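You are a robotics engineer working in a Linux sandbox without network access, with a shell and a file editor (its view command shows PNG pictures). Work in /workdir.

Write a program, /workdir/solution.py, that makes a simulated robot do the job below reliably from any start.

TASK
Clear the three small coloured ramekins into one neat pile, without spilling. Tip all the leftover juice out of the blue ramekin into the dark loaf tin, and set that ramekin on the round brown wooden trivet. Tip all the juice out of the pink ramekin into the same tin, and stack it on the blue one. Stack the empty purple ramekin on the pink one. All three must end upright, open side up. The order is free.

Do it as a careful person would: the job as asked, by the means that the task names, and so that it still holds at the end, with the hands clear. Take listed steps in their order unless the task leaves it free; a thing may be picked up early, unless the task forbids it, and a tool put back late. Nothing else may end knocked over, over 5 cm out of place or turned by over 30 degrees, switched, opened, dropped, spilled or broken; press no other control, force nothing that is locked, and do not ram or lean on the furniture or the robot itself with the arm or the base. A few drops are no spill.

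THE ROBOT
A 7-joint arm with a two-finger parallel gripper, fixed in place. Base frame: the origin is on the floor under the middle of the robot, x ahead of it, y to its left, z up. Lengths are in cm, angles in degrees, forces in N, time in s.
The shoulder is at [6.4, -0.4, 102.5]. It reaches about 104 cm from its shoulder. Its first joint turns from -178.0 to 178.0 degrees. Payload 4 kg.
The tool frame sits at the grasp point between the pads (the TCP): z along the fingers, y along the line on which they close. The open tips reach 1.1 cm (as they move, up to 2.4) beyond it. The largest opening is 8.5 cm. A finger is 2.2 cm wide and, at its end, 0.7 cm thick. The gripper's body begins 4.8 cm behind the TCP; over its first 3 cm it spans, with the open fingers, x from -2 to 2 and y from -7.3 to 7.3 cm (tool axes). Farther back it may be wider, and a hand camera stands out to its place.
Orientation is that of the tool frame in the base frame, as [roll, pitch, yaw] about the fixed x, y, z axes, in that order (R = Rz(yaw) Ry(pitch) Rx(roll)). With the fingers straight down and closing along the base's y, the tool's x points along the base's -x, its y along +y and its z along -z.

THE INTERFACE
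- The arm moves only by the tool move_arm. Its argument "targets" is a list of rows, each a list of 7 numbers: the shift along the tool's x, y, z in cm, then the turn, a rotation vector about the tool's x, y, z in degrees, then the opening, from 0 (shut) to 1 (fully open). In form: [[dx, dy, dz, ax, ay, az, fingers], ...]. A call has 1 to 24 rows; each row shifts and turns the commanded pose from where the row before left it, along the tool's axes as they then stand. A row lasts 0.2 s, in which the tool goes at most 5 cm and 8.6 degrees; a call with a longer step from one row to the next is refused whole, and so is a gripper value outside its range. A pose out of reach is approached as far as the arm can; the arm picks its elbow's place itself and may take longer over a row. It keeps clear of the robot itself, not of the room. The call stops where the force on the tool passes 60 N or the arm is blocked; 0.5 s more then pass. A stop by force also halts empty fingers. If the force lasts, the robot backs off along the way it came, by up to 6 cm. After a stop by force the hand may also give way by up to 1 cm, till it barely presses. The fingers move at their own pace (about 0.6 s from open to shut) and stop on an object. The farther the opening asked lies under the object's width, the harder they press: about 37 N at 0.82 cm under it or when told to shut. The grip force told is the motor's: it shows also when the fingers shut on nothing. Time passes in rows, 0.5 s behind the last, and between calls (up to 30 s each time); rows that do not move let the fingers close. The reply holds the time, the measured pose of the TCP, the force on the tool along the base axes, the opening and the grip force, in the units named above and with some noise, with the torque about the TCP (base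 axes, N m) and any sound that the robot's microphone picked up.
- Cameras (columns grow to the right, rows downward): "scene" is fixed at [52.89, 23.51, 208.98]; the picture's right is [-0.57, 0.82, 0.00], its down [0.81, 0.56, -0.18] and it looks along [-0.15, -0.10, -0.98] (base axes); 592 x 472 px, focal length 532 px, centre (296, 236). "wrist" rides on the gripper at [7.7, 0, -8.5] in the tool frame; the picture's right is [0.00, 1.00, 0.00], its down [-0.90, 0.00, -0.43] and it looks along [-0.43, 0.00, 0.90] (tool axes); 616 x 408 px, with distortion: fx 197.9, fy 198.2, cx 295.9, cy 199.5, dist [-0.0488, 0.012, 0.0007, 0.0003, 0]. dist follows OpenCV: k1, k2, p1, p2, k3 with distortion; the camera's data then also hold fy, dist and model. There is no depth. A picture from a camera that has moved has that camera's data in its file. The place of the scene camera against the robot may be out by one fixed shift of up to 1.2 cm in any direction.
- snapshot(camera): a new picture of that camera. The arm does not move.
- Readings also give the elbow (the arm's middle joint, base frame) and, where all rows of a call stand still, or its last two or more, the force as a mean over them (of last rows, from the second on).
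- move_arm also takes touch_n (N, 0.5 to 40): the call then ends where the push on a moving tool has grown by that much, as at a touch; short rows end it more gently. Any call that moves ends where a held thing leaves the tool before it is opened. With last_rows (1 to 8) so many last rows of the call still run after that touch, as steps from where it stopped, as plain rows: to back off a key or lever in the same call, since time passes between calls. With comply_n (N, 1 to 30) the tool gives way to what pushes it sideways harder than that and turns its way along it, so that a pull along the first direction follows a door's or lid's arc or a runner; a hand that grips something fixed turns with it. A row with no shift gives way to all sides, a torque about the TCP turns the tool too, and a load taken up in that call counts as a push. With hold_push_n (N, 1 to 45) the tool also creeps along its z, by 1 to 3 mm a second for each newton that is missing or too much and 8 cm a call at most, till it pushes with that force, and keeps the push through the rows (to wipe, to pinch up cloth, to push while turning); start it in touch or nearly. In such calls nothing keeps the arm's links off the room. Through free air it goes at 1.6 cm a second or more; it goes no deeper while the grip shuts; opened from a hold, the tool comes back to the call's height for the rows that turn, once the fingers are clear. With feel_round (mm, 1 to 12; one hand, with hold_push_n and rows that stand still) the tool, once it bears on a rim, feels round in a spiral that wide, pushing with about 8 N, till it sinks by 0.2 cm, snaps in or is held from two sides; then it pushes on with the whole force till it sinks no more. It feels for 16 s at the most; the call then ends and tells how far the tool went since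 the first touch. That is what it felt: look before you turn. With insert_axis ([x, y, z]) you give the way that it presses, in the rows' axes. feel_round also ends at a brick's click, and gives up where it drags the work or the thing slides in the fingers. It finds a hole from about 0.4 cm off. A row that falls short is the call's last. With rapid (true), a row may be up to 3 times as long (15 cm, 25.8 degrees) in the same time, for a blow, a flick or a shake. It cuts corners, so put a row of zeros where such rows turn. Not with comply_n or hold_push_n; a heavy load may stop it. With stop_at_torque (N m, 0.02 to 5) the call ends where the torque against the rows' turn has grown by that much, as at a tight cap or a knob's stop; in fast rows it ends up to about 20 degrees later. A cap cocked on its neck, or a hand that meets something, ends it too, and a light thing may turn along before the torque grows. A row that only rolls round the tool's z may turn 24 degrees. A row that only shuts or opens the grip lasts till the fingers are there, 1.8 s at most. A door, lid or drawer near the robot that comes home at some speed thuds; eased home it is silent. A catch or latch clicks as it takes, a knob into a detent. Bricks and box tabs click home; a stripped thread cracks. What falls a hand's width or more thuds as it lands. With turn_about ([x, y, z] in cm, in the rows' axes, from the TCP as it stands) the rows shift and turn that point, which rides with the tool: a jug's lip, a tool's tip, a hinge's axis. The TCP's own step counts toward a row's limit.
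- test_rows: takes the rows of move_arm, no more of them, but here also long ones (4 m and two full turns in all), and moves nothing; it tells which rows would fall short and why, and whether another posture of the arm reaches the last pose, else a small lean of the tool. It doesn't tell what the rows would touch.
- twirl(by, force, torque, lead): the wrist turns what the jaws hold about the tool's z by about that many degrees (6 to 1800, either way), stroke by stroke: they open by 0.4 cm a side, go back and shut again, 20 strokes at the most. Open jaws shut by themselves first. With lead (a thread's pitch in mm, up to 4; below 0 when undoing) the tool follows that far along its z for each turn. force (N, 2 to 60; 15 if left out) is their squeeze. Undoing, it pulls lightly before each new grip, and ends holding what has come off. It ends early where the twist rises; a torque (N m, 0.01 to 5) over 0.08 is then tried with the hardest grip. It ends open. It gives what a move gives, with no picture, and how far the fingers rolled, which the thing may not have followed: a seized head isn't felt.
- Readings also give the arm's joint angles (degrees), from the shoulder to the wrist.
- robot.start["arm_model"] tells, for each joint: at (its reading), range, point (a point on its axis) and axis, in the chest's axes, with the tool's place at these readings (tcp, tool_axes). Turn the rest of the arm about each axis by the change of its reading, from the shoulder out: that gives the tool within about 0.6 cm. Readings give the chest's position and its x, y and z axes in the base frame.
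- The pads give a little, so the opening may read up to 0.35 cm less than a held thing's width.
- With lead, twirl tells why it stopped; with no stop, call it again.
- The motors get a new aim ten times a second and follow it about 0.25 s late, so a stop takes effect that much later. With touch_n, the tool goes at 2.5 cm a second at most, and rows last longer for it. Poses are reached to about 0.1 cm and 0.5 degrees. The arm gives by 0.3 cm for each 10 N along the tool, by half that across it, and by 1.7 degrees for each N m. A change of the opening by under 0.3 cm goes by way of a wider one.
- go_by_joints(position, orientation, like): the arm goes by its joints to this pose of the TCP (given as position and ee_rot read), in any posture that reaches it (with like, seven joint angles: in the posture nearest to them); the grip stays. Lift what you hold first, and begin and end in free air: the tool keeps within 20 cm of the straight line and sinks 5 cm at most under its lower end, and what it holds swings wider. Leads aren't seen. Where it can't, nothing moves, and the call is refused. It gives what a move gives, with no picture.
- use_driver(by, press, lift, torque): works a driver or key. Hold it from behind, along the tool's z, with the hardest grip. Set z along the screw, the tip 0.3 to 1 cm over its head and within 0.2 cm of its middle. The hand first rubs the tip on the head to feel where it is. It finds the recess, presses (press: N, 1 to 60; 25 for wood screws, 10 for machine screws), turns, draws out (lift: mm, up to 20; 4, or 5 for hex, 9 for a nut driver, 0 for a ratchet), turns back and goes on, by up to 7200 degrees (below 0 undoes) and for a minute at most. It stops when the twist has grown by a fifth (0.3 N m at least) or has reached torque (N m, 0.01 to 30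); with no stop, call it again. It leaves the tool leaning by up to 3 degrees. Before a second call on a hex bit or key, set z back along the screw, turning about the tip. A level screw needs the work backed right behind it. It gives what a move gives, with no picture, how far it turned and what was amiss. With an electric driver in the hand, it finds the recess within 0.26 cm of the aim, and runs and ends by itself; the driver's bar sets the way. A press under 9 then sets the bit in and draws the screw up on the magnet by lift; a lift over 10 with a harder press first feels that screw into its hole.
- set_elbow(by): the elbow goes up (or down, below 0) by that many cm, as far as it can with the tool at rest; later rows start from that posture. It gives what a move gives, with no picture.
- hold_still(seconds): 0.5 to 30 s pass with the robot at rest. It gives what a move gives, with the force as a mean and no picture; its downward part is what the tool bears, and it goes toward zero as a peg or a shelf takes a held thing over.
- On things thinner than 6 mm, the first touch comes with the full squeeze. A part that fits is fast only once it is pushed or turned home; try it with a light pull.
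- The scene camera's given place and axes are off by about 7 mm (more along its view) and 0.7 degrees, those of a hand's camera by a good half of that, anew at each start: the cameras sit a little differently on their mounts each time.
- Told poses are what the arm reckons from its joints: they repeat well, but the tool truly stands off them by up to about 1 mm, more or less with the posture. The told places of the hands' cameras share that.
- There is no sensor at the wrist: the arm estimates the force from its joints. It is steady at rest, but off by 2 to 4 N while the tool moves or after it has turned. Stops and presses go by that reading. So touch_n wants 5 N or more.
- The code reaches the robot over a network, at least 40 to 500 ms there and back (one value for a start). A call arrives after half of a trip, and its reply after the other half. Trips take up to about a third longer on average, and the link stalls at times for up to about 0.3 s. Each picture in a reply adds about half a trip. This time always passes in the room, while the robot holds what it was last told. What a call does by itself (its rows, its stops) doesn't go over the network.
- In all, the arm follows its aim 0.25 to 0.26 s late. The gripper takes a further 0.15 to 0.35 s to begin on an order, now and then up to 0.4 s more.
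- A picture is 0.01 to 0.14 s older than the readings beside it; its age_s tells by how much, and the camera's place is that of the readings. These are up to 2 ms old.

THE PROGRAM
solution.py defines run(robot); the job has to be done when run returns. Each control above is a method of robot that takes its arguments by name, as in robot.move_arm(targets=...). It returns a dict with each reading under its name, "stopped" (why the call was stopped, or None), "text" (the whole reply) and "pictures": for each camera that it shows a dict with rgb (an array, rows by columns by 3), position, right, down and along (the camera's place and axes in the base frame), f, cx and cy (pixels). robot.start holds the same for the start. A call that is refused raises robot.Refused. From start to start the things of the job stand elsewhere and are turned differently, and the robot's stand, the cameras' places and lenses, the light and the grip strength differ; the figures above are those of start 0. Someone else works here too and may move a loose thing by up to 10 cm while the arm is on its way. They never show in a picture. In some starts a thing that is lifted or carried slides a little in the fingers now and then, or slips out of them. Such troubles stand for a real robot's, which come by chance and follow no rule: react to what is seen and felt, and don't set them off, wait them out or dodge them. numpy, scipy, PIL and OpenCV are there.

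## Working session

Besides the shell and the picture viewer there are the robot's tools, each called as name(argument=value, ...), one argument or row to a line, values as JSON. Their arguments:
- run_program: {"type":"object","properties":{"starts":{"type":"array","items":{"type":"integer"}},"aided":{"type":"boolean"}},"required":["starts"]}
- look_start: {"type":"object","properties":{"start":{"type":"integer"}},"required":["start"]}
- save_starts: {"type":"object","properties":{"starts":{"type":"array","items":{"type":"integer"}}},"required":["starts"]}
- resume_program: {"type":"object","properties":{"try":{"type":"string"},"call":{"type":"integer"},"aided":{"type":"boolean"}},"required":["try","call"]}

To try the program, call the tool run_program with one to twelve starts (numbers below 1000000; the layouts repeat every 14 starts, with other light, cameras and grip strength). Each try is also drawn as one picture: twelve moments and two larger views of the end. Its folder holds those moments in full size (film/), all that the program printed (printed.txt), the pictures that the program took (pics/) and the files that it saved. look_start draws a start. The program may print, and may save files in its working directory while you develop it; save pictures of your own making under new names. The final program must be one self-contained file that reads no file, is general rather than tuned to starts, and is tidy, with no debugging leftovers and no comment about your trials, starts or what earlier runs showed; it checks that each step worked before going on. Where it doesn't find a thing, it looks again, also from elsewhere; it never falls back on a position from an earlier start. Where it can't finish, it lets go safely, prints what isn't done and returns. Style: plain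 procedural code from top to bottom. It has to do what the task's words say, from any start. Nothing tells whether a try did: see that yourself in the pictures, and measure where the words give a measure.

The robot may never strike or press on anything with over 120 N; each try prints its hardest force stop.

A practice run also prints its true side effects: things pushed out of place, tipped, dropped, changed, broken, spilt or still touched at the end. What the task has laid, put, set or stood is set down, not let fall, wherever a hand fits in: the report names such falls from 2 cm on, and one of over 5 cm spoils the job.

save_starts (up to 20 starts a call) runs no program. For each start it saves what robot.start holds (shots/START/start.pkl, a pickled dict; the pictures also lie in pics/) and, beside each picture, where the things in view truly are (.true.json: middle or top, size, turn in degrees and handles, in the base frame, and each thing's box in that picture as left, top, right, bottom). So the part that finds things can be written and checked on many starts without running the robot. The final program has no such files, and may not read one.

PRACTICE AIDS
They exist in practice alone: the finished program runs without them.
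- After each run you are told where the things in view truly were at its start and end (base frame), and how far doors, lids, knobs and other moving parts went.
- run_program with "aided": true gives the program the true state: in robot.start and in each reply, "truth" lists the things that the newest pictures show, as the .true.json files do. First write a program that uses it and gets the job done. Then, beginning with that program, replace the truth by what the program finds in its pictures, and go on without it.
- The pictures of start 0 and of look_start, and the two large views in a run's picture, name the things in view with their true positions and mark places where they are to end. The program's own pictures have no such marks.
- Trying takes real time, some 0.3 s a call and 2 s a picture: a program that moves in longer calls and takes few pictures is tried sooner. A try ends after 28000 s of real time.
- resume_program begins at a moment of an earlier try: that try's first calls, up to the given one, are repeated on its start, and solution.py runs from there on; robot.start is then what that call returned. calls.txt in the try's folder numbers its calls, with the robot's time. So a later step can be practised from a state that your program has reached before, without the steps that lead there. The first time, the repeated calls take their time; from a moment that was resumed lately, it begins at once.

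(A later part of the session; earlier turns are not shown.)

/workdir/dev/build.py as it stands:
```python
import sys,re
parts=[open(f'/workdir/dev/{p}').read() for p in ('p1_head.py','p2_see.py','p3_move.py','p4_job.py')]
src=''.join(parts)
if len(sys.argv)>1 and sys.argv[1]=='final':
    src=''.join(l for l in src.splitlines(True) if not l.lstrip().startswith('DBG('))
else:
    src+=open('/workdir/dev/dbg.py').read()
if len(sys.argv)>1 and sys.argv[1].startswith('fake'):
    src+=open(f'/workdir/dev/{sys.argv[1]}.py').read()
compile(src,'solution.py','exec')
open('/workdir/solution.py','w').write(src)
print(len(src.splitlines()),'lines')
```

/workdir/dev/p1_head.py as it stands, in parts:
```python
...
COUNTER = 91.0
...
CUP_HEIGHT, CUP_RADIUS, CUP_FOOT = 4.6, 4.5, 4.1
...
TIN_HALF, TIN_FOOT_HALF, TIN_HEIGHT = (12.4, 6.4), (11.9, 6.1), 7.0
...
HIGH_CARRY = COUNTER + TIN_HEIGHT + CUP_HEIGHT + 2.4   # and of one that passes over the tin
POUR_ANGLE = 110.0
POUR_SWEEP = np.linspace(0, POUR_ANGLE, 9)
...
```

```bash
cd /workdir && for f in runs/025*/log.txt; do grep -A1 "^gap (-\|^gap (0\.[0-4]" $f | grep -v "^--" | cut -c1-90 | paste - - ; done | head -20; mkdir -p dev/v5 && cp dev/p[1-4]_*.py dev/v5/ && python3 dev/build.py final && awk 'length>120{print FILENAME": "FNR": "length}' solution.py; grep -n "CARRY" solution.py
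```

```text
gap (0.26 7)	sent 8 {} t=88.3 p=[55.06, -28.74, 102.94] op=2.25 F=[-0.6, 0.1, 0.8] q=[-13, 34, 30, 65, 
gap (0.20 8)	sent 8 {} t=167.6 p=[55.03, -28.72, 107.45] op=2.2 F=[-1.6, 1.7, -0.3] q=[-19, 40, 25, 46,
gap (0.06 0)	sent 8 {} t=225.7 p=[53.72, -28.19, 112.58] op=2.2 F=[0.0, 0.3, -1.6] q=[-20, 34, 22, 46, 
gap (0.08 8)	sent 8 {} t=86.5 p=[60.19, -28.69, 103.26] op=2.2 F=[-1.1, 1.6, -2.2] q=[-16, 40, 25, 53, 
gap (0.11 1)	sent 8 {} t=164.8 p=[54.56, -34.1, 107.54] op=2.23 F=[-1.2, 1.8, -5.7] q=[-26, 42, 30, 43,
gap (0.29 8)	sent 8 {} t=221.0 p=[57.8, -27.97, 112.29] op=2.2 F=[1.2, 1.2, -4.4] q=[-21, 40, 18, 35, -
gap (-0.05 0)	sent 8 {} t=87.6 p=[63.79, -28.35, 103.01] op=2.2 F=[-1.3, -1.1, -1.7] q=[-21, 50, 15, 32,
gap (0.15 0)	sent 8 {} t=166.0 p=[63.4, -28.18, 107.75] op=2.2 F=[-0.3, 0.1, -0.2] q=[-25, 45, 3, 33, -
gap (0.21 1)	sent 8 {} t=223.0 p=[65.31, -28.57, 112.64] op=2.24 F=[-1.2, 0.5, -1.3] q=[-21, 42, 13, 32
gap (-0.11 0)	sent 8 {} t=83.0 p=[63.5, -28.41, 103.17] op=2.18 F=[-0.3, 0.3, 0.2] q=[-21, 43, 14, 47, -
gap (0.03 0)	sent 8 {} t=163.6 p=[62.65, -28.29, 107.51] op=2.18 F=[0.6, 0.8, -0.8] q=[-26, 44, 4, 36, 
gap (0.13 0)	sent 8 {} t=255.6 p=[64.6, -28.76, 112.39] op=2.18 F=[0.3, 0.4, -0.9] q=[-26, 34, -2, 48, 
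938 lines
37:LOW_CARRY = COUNTER + 2 * CUP_HEIGHT + 1.2          # the rim of a ramekin that passes over the others
38:HIGH_CARRY = COUNTER + TIN_HEIGHT + CUP_HEIGHT + 2.4   # and of one that passes over the tin
453:    return over(job, top + turn(UP, yaw) @ (-5, -9 * job.side, 0), yaw, max(3, HIGH_CARRY - CUP_HEIGHT - top[2]))
548:    routes += [[start, shifted(bend, max(HIGH_CARRY - bend[0][2], 0) * UP), goal]
551:        height = max(min(start[0][2], goal[0][2]) + rise, HIGH_CARRY)
771:    move(job, shifted(tool_pose(job), max(LOW_CARRY - cup[0][2], 3) * UP), step=1.5)
892:    rim[2] = max(rim[2] + 2, HIGH_CARRY)
898:    travel(job, over(job, spot, yaw, HIGH_CARRY - CUP_HEIGHT - COUNTER))
```

```bash
cd /workdir && python3 - <<'E'
p=open('dev/p1_head.py').read()
old=p[p.index('LOW_CARRY ='):p.index('POUR_ANGLE =')]
new=("LOW_CARRY = COUNTER + 2 * CUP_HEIGHT + 1.2              # the rim of a ramekin that passes over the others\n"
     "HIGH_CARRY = COUNTER + TIN_HEIGHT + CUP_HEIGHT + 2.4    # the rim of one that passes over the tin\n")
open('dev/p1_head.py','w').write(p.replace(old,new))
E
cp dev/p[1-4]_*.py dev/v5/ && python3 dev/build.py final && cp solution.py dev/v5/solution_final.py && sed -n 14,42p solution.py
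```

```text
938 lines

UP = np.array([0.0, 0.0, 1.0])
ORDER = ("blue", "pink", "purple")                  # the pile, from the bottom up
HUES = {"blue": (78, 165), "pink": (-15, 31), "purple": (31, 78)}

COUNTER = 91.0
WORK_AREA = ((26, 90), (-58, 58))
CUP_HEIGHT, CUP_RADIUS, CUP_FOOT = 4.6, 4.5, 4.1
GLAZE_RADIUS = 4.28                                 # where the colour meets the white inside
WALL_RADIUS, WALL_FLARE = 4.15, 4.0                 # the wall where it is pinched
TIN_HALF, TIN_FOOT_HALF, TIN_HEIGHT = (12.4, 6.4), (11.9, 6.1), 7.0
TRIVET_RADIUS, TRIVET_HEIGHT = 7.8, 1.8

# How far a ramekin's x, y, z, its tilts about x and y, and the blur of its rim (pixels) may differ from a guess.
STANDING, LOOSE = (2, 2, 0.05, 0.2, 0.2, 0.3), (2, 2, 2, 15, 15, 0.3)
ASTRIDE, HELD = (2, 2, 0.3, 0.5, 0.5, 0.3), (1, 0.15, 2, 3.5, 15, 0.3)

SHOULDER = np.array([6.0, 0.0, 102.5])
UPPER_ARM, FOREARM, WRIST_TO_TCP = 42.0, 31.4, 31.0
POSTURE = (5, -20, 0, 85, 0, 90, 0)                 # joint angles over the near edge of the counter
SURVEY_LEAN = 25.0                                  # the hand camera then looks straight down
PINCH_LEANS = (0, 6, 12, 18, 25)                    # straight pads hold best, a leaning hand reaches farther
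AJAR = 0.3                                          # the opening that fits over a ramekin's wall
LOW_CARRY = COUNTER + 2 * CUP_HEIGHT + 1.2              # the rim of a ramekin that passes over the others
HIGH_CARRY = COUNTER + TIN_HEIGHT + CUP_HEIGHT + 2.4    # the rim of one that passes over the tin
POUR_ANGLE = 110.0
POUR_SWEEP = np.linspace(0, POUR_ANGLE, 9)
ROOM_CORNER, ROOM_SIZE = np.array([0.0, -80.0, COUNTER]), (115, 161, 70)
```

run_program(
  starts=[504,505,506,507,508,509,510,511,512,513,514,515],
)

```text
start 504: the program ran to its end; ended at 262 s after 128 calls; force stops 0; side effects: none; picture: runs/026_start504/film.png
truly, at the start (base frame, cm): ramekin middle [71.0, -2.7, 93.3], turned 6.0 degrees; loaf tin middle [43.0, 41.7, 94.5], turned 29.0 degrees; wood slice trivet top [53.0, -32.0, 92.8], turned -90.0 degrees; ramekin middle [39.6, 4.7, 93.3], turned 154.0 degrees; ramekin middle [51.4, -11.2, 93.3], turned -146.0 degrees; lid middle [70.3, -13.5, 114.1], turned -152.0 degrees; cream carton middle [70.3, -13.5, 102.6], turned -152.0 degrees; wood slice trivet middle [53.0, -32.0, 91.9], turned -90.0 degrees
truly, at the end (base frame, cm): ramekin middle [53.0, -32.5, 95.1], turned -97.0 degrees; loaf tin middle [43.0, 41.7, 94.5], turned 29.0 degrees; ramekin middle [53.2, -32.5, 99.7], turned 111.0 degrees; ramekin middle [53.2, -32.6, 104.3], turned -135.0 degrees; lid middle [70.3, -13.5, 114.1], turned -152.0 degrees; orange bottle cap middle [74.3, 12.3, 108.5], turned 178.0 degrees; cream carton middle [70.3, -13.5, 102.6], turned -152.0 degrees; orange bottle cap middle [79.0, 18.3, 108.5], turned -128.0 degrees; small milk bottle middle [74.3, 12.3, 100.0], turned 178.0 degrees; small milk bottle middle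 [79.0, 18.3, 100.0], turned -128.0 degrees; blender speed dial middle [89.1, -27.4, 101.2], turned to 0.0 degrees (shut 0.0, open 170.0); orange bottle cap middle [85.8, 17.1, 94.1], turned -165.0 degrees
truly, parts that move: blender speed dial turns from 0 (shut) to 170 (open) degrees: 0 at the start, 0 to 0 on the way, 0 at the end
Done: the juice is in the tin and the three ramekins are piled on the trivet.

start 505: the program ran to its end; ended at 224 s after 127 calls; force stops 0; side effects: none; picture: runs/026_start505/film.png
truly, at the start (base frame, cm): ramekin middle [71.0, 0.5, 93.3], turned -169.0 degrees; loaf tin middle [64.0, 20.0, 94.5], turned 16.0 degrees; wood slice trivet top [63.0, -32.0, 92.8], turned -90.0 degrees; ramekin middle [52.2, 3.7, 93.3], turned -88.0 degrees; ramekin middle [57.7, -15.3, 93.3], turned 107.0 degrees
truly, at the end (base frame, cm): ramekin middle [63.3, -32.3, 95.1], turned 171.0 degrees; loaf tin middle [64.0, 20.0, 94.5], turned 16.0 degrees; ramekin middle [63.3, -32.2, 99.7], turned -119.0 degrees; ramekin middle [63.4, -32.1, 104.3], turned 96.0 degrees; lid middle [80.3, -13.5, 114.1], turned -152.0 degrees; cream carton middle [80.3, -13.5, 102.6], turned -152.0 degrees; orange bottle cap middle [84.3, 12.3, 108.5], turned 178.0 degrees; orange bottle cap middle [89.0, 18.4, 108.5], turned -128.0 degrees; small milk bottle middle [84.3, 12.3, 100.0], turned 178.0 degrees; small milk bottle middle [89.0, 18.4, 100.0], turned -128.0 degrees; wood slice trivet middle [63.0, -32.0, 91.9], turned -90.0 degrees
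truly, parts that move: blender speed dial turns from 0 (shut) to 170 (open) degrees: 0 at the start, 0 to 0 on the way, 0 at the end; blender rotor turns from 0 (shut) to 180 (open) degrees: -0 at the start, -0 to -0 on the way, -0 at the end
Done: the juice is in the tin and the three ramekins are piled on the trivet.

start 506: the program ran to its end; ended at 250 s after 128 calls; force stops 0; side effects: none; picture: runs/026_start506/film.png
truly, at the start (base frame, cm): ramekin middle [63.3, -17.6, 93.3], turned 74.0 degrees; loaf tin middle [45.3, 37.7, 94.5], turned 86.0 degrees; wood slice trivet top [58.0, -37.0, 92.8], turned -90.0 degrees; ramekin middle [45.3, 11.6, 93.3], turned -37.0 degrees; ramekin middle [58.3, -1.4, 93.3], turned -17.0 degrees; lid middle [75.3, -18.5, 114.1], turned -152.0 degrees
truly, at the end (base frame, cm): ramekin middle [58.1, -37.4, 95.1], turned 27.0 degrees; loaf tin middle [45.3, 37.7, 94.5], turned 86.0 degrees; ramekin middle [58.3, -37.3, 99.7], turned -66.0 degrees; ramekin middle [58.3, -37.2, 104.3], turned -19.0 degrees; lid middle [75.3, -18.5, 114.1], turned -152.0 degrees; orange bottle cap middle [79.3, 7.3, 108.5], turned 178.0 degrees; cream carton middle [75.3, -18.5, 102.6], turned -152.0 degrees; orange bottle cap middle [84.0, 13.3, 108.5], turned -128.0 degrees; small milk bottle middle [79.3, 7.3, 100.0], turned 178.0 degrees; small milk bottle middle [84.0, 13.3, 100.0], turned -128.0 degrees
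truly, parts that move: blender speed dial turns from 0 (shut) to 170 (open) degrees: 0 at the start, 0 to 0 on the way, 0 at the end
Done: the juice is in the tin and the three ramekins are piled on the trivet.

start 507: the program ran to its end; ended at 244 s after 127 calls; force stops 0; side effects: none; picture: runs/026_start507/film.png
truly, at the start (base frame, cm): ramekin middle [66.2, -2.6, 93.3], turned -167.0 degrees; loaf tin middle [43.2, 28.9, 94.5], turned -35.0 degrees; wood slice trivet top [53.0, -37.0, 92.8], turned -90.0 degrees; ramekin middle [42.1, -6.2, 93.3], turned 111.0 degrees; ramekin middle [44.9, -20.0, 93.3], turned -85.0 degrees; orange bottle cap middle [74.3, 7.3, 108.5], turned 178.0 degrees; orange bottle cap middle [79.0, 13.4, 108.5], turned -128.0 degrees
truly, at the end (base frame, cm): ramekin middle [52.9, -37.4, 95.1], turned 99.0 degrees; loaf tin middle [43.2, 28.9, 94.5], turned -35.0 degrees; wood slice trivet top [53.0, -37.0, 92.8], turned -90.0 degrees; ramekin middle [53.1, -37.5, 99.7], turned 102.0 degrees; ramekin middle [53.2, -37.5, 104.3], turned -58.0 degrees; lid middle [70.3, -18.5, 114.1], turned -152.0 degrees; orange bottle cap middle [74.3, 7.3, 108.5], turned 178.0 degrees; orange bottle cap middle [79.0, 13.4, 108.5], turned -128.0 degrees; cream carton middle [70.3, -18.5, 102.6], turned -152.0 degrees; small milk bottle middle [74.3, 7.3, 100.0], turned 178.0 degrees; small milk bottle middle [79.0, 13.4, 100.0], turned -128.0 degrees; orange bottle cap middle [85.8, 12.2, 94.1], turned -165.0 degrees
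truly, parts that move: blender speed dial turns from 0 (shut) to 170 (open) degrees: 0 at the start, 0 to 0 on the way, 0 at the end
Done: the juice is in the tin and the three ramekins are piled on the trivet.

start 508: the program ran to its end; ended at 224 s after 127 calls; force stops 0; side effects: none; picture: runs/026_start508/film.png
truly, at the start (base frame, cm): ramekin middle [69.4, -7.1, 93.3], turned -86.0 degrees; loaf tin middle [66.0, 32.7, 94.5], turned 162.0 degrees; wood slice trivet top [63.0, -27.0, 92.8], turned -90.0 degrees; ramekin middle [47.9, 9.6, 93.3], turned -154.0 degrees; ramekin middle [52.6, -7.9, 93.3], turned 174.0 degrees
truly, at the end (base frame, cm): ramekin middle [62.9, -27.0, 95.1], turned -94.0 degrees; loaf tin middle [66.0, 32.7, 94.5], turned 162.0 degrees; ramekin middle [63.0, -26.9, 99.7], turned 179.0 degrees; ramekin middle [62.9, -27.0, 104.3], turned -169.0 degrees; lid middle [80.3, -8.5, 114.1], turned -152.0 degrees; cream carton middle [80.3, -8.5, 102.6], turned -152.0 degrees; orange bottle cap middle [84.3, 17.3, 108.5], turned 178.0 degrees; small milk bottle middle [84.3, 17.3, 100.0], turned 178.0 degrees; orange bottle cap middle [89.0, 23.3, 108.5], turned -128.0 degrees; wood slice trivet middle [63.0, -27.0, 91.9], turned -90.0 degrees
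truly, parts that move: blender speed dial turns from 0 (shut) to 170 (open) degrees: 0 at the start, 0 to 0 on the way, 0 at the end
Done: the juice is in the tin and the three ramekins are piled on the trivet.

start 509: the program ran to its end; ended at 233 s after 126 calls; force stops 0; side effects: none; picture: runs/026_start509/film.png
truly, at the start (base frame, cm): ramekin middle [60.4, 7.6, 93.3], turned 60.0 degrees; loaf tin middle [52.5, 30.7, 94.5], turned 39.0 degrees; wood slice trivet top [53.0, -27.0, 92.8], turned -90.0 degrees; ramekin middle [47.1, 3.3, 93.3], turned -107.0 degrees; ramekin middle [55.8, -10.0, 93.3], turned -115.0 degrees; wood slice trivet middle [53.0, -27.0, 91.9], turned -90.0 degrees; lid middle [70.3, -8.5, 114.1], turned -152.0 degrees
truly, at the end (base frame, cm): ramekin middle [53.0, -27.4, 95.1], turned 18.0 degrees; loaf tin middle [52.5, 30.7, 94.5], turned 39.0 degrees; ramekin middle [53.1, -27.4, 99.7], turned -137.0 degrees; ramekin middle [53.1, -27.4, 104.3], turned -159.0 degrees; lid middle [70.3, -8.5, 114.1], turned -152.0 degrees; cream carton middle [70.3, -8.5, 102.6], turned -152.0 degrees; orange bottle cap middle [74.3, 17.3, 108.5], turned 178.0 degrees; orange bottle cap middle [79.0, 23.3, 108.5], turned -128.0 degrees; small milk bottle middle [74.3, 17.3, 100.0], turned 178.0 degrees; small milk bottle middle [79.0, 23.3, 100.0], turned -128.0 degrees; blender speed dial middle [89.1, -22.4, 101.2], turned to 0.0 degrees (shut 0.0, open 170.0); wood slice trivet middle [53.0, -27.0, 91.9], turned -90.0 degrees
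truly, parts that move: blender speed dial turns from 0 (shut) to 170 (open) degrees: 0 at the start, 0 to 0 on the way, 0 at the end
Done: the juice is in the tin and the three ramekins are piled on the trivet.

start 510: the program ran to its end; ended at 219 s after 127 calls; force stops 0; side effects: none; picture: runs/026_start510/film.png
truly, at the start (base frame, cm): ramekin middle [68.2, -1.5, 93.3], turned 177.0 degrees; loaf tin middle [52.7, 17.5, 94.5], turned -13.0 degrees; wood slice trivet top [63.0, -32.0, 92.8], turned -90.0 degrees; ramekin middle [51.7, 0.4, 93.3], turned -151.0 degrees; ramekin middle [68.4, -15.5, 93.3], turned 63.0 degrees
truly, at the end (base frame, cm): ramekin middle [63.2, -32.1, 95.1], turned 168.0 degrees; loaf tin middle [52.7, 17.5, 94.5], turned -13.0 degrees; ramekin middle [63.2, -32.0, 99.7], turned -171.0 degrees; ramekin middle [63.2, -31.8, 104.3], turned 21.0 degrees; lid middle [80.3, -13.5, 114.1], turned -152.0 degrees; cream carton middle [80.3, -13.5, 102.6], turned -152.0 degrees; orange bottle cap middle [84.3, 12.3, 108.5], turned 178.0 degrees; orange bottle cap middle [89.0, 18.3, 108.5], turned -128.0 degrees; small milk bottle middle [84.3, 12.3, 100.0], turned 178.0 degrees; small milk bottle middle [89.0, 18.3, 100.0], turned -128.0 degrees; wood slice trivet middle [63.0, -32.0, 91.9], turned -90.0 degrees
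truly, parts that move: blender speed dial turns from 0 (shut) to 170 (open) degrees: 0 at the start, 0 to 0 on the way, 0 at the end
Done: the juice is in the tin and the three ramekins are piled on the trivet.

start 511: the program ran to its end; ended at 224 s after 126 calls; force stops 0; side effects: none; picture: runs/026_start511/film.png
truly, at the start (base frame, cm): ramekin middle [70.4, -4.9, 93.3], turned 166.0 degrees; loaf tin middle [44.9, 21.7, 94.5], turned 161.0 degrees; wood slice trivet top [53.0, -37.0, 92.8], turned -90.0 degrees; ramekin middle [43.5, -14.6, 93.3], turned 9.0 degrees; ramekin middle [38.2, -33.9, 93.3], turned -105.0 degrees; wood slice trivet middle [53.0, -37.0, 91.9], turned -90.0 degrees
truly, at the end (base frame, cm): ramekin middle [53.2, -37.5, 95.1], turned 46.0 degrees; loaf tin middle [44.9, 21.7, 94.5], turned 161.0 degrees; wood slice trivet top [53.0, -37.0, 92.8], turned -90.0 degrees; ramekin middle [53.2, -37.7, 99.7], turned 11.0 degrees; ramekin middle [53.3, -37.8, 104.3], turned -58.0 degrees; lid middle [70.3, -18.5, 114.1], turned -152.0 degrees; orange bottle cap middle [74.3, 7.3, 108.5], turned 178.0 degrees; orange bottle cap middle [79.0, 13.3, 108.5], turned -128.0 degrees; cream carton middle [70.3, -18.5, 102.6], turned -152.0 degrees; small milk bottle middle [74.3, 7.3, 100.0], turned 178.0 degrees; small milk bottle middle [79.0, 13.3, 100.0], turned -128.0 degrees; orange bottle cap middle [85.8, 12.1, 94.1], turned -165.0 degrees
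truly, parts that move: blender speed dial turns from 0 (shut) to 170 (open) degrees: 0 at the start, 0 to 0 on the way, 0 at the end; blender rotor turns from 0 (shut) to 180 (open) degrees: -0 at the start, -0 to -0 on the way, -0 at the end
Done: the juice is in the tin and the three ramekins are piled on the trivet.

start 512: the program ran to its end; ended at 275 s after 127 calls; force stops 0; side effects: none; picture: runs/026_start512/film.png
truly, at the start (base frame, cm): ramekin middle [54.1, 9.4, 93.3], turned -23.0 degrees; loaf tin middle [50.1, 27.1, 94.5], turned -167.0 degrees; wood slice trivet top [53.0, -27.0, 92.8], turned -90.0 degrees; ramekin middle [42.9, -5.5, 93.3], turned -165.0 degrees; ramekin middle [58.5, -5.2, 93.3], turned 82.0 degrees; wood slice trivet middle [53.0, -27.0, 91.9], turned -90.0 degrees; lid middle [70.3, -8.5, 114.1], turned -152.0 degrees
truly, at the end (base frame, cm): ramekin middle [52.9, -27.1, 95.1], turned -64.0 degrees; loaf tin middle [50.1, 27.1, 94.5], turned -167.0 degrees; ramekin middle [52.9, -27.0, 99.7], turned 172.0 degrees; ramekin middle [53.0, -26.9, 104.3], turned 38.0 degrees; lid middle [70.3, -8.5, 114.1], turned -152.0 degrees; cream carton middle [70.3, -8.5, 102.6], turned -152.0 degrees; orange bottle cap middle [74.3, 17.3, 108.5], turned 178.0 degrees; orange bottle cap middle [79.0, 23.3, 108.5], turned -128.0 degrees; small milk bottle middle [74.3, 17.3, 100.0], turned 178.0 degrees; blender speed dial middle [89.1, -22.4, 101.2], turned to 0.0 degrees (shut 0.0, open 170.0); small milk bottle middle [79.0, 23.3, 100.0], turned -128.0 degrees; wood slice trivet middle [53.0, -27.0, 91.9], turned -90.0 degrees
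truly, parts that move: blender speed dial turns from 0 (shut) to 170 (open) degrees: 0 at the start, 0 to 0 on the way, 0 at the end
Done: the juice is in the tin and the three ramekins are piled on the trivet.

start 513: the program ran to its end; ended at 230 s after 125 calls; force stops 0; side effects: none; picture: runs/026_start513/film.png
truly, at the start (base frame, cm): ramekin middle [73.2, 0.2, 93.3], turned 93.0 degrees; loaf tin middle [43.8, 25.0, 94.5], turned -153.0 degrees; wood slice trivet top [53.0, -32.0, 92.8], turned -90.0 degrees; ramekin middle [47.4, 6.3, 93.3], turned 90.0 degrees; ramekin middle [40.7, -17.1, 93.3], turned -92.0 degrees; lid middle [70.3, -13.5, 114.1], turned -152.0 degrees; wood slice trivet middle [53.0, -32.0, 91.9], turned -90.0 degrees; cream carton middle [70.3, -13.5, 102.6], turned -152.0 degrees
truly, at the end (base frame, cm): ramekin middle [52.8, -32.2, 95.1], turned -16.0 degrees; loaf tin middle [43.8, 25.0, 94.5], turned -153.0 degrees; ramekin middle [53.0, -32.4, 99.7], turned 59.0 degrees; ramekin middle [53.2, -32.5, 104.3], turned -81.0 degrees; lid middle [70.3, -13.5, 114.1], turned -152.0 degrees; orange bottle cap middle [74.3, 12.3, 108.5], turned 178.0 degrees; cream carton middle [70.3, -13.5, 102.6], turned -152.0 degrees; orange bottle cap middle [79.0, 18.3, 108.5], turned -128.0 degrees; small milk bottle middle [74.3, 12.3, 100.0], turned 178.0 degrees; small milk bottle middle [79.0, 18.3, 100.0], turned -128.0 degrees; blender speed dial middle [89.1, -27.4, 101.2], turned to 0.0 degrees (shut 0.0, open 170.0); orange bottle cap middle [85.8, 17.1, 94.1], turned -165.0 degrees
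truly, parts that move: blender speed dial turns from 0 (shut) to 170 (open) degrees: 0 at the start, 0 to 0 on the way, 0 at the end
Done: the juice is in the tin and the three ramekins are piled on the trivet.

start 514: the program ran to its end; ended at 228 s after 128 calls; force stops 0; side effects: none; picture: runs/026_start514/film.png
truly, at the start (base frame, cm): ramekin middle [59.4, 4.7, 93.3], turned 31.0 degrees; loaf tin middle [47.9, 31.5, 94.5], turned 3.0 degrees; wood slice trivet top [58.0, -32.0, 92.8], turned -90.0 degrees; ramekin middle [43.1, 2.0, 93.3], turned 46.0 degrees; ramekin middle [57.4, -10.8, 93.3], turned 131.0 degrees
truly, at the end (base frame, cm): ramekin middle [58.0, -32.4, 95.1], turned 4.0 degrees; loaf tin middle [47.9, 31.5, 94.5], turned 3.0 degrees; ramekin middle [58.0, -32.5, 99.7], turned 22.0 degrees; ramekin middle [58.0, -32.6, 104.3], turned 151.0 degrees; lid middle [75.3, -13.5, 114.1], turned -152.0 degrees; orange bottle cap middle [79.3, 12.3, 108.5], turned 178.0 degrees; cream carton middle [75.3, -13.5, 102.6], turned -152.0 degrees; orange bottle cap middle [84.0, 18.3, 108.5], turned -128.0 degrees; small milk bottle middle [79.3, 12.3, 100.0], turned 178.0 degrees; small milk bottle middle [84.0, 18.3, 100.0], turned -128.0 degrees; wood slice trivet middle [58.0, -32.0, 91.9], turned -90.0 degrees
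truly, parts that move: top right drawer unit drawer slides from 0 (shut) to 475 (open) mm: 0 at the start, 0 to 0 on the way, 0 at the end; blender speed dial turns from 0 (shut) to 170 (open) degrees: 0 at the start, 0 to 0 on the way, 0 at the end
Done: the juice is in the tin and the three ramekins are piled on the trivet.

start 515: the program ran to its end; ended at 248 s after 126 calls; force stops 0; side effects: none; picture: runs/026_start515/film.png
truly, at the start (base frame, cm): ramekin middle [70.6, 7.1, 93.3], turned -11.0 degrees; loaf tin middle [48.4, 30.6, 94.5], turned 171.0 degrees; wood slice trivet top [53.0, -27.0, 92.8], turned -90.0 degrees; ramekin middle [58.4, -11.0, 93.3], turned -166.0 degrees; ramekin middle [44.3, -5.9, 93.3], turned -18.0 degrees
truly, at the end (base frame, cm): ramekin middle [53.1, -27.3, 95.1], turned -126.0 degrees; loaf tin middle [48.4, 30.6, 94.5], turned 171.0 degrees; ramekin middle [53.2, -27.4, 99.7], turned -179.0 degrees; ramekin middle [53.2, -27.4, 104.3], turned -31.0 degrees; lid middle [70.3, -8.5, 114.1], turned -152.0 degrees; cream carton middle [70.3, -8.5, 102.6], turned -152.0 degrees; orange bottle cap middle [74.3, 17.3, 108.5], turned 178.0 degrees; orange bottle cap middle [79.0, 23.4, 108.5], turned -128.0 degrees; small milk bottle middle [74.3, 17.3, 100.0], turned 178.0 degrees; blender speed dial middle [89.1, -22.4, 101.2], turned to 0.0 degrees (shut 0.0, open 170.0); small milk bottle middle [79.0, 23.4, 100.0], turned -128.0 degrees; wood slice trivet middle [53.0, -27.0, 91.9], turned -90.0 degrees
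truly, parts that move: blender speed dial turns from 0 (shut) to 170 (open) degrees: 0 at the start, 0 to 0 on the way, 0 at the end
Done: the juice is in the tin and the three ramekins are piled on the trivet.
```

```bash
cd /workdir && cmp solution.py dev/v5/solution_final.py && echo same && ls runs | tail -15 && ls runs/026_start504 && cat runs/026_start504/printed.txt
```

```text
same
025_start405
025_start407
025_start412
026_start504
026_start505
026_start506
026_start507
026_start508
026_start509
026_start510
026_start511
026_start512
026_start513
026_start514
026_start515
calls.txt
film
film.png
pics
printed.txt
solution.py
Done: the juice is in the tin and the three ramekins are piled on the trivet.
```

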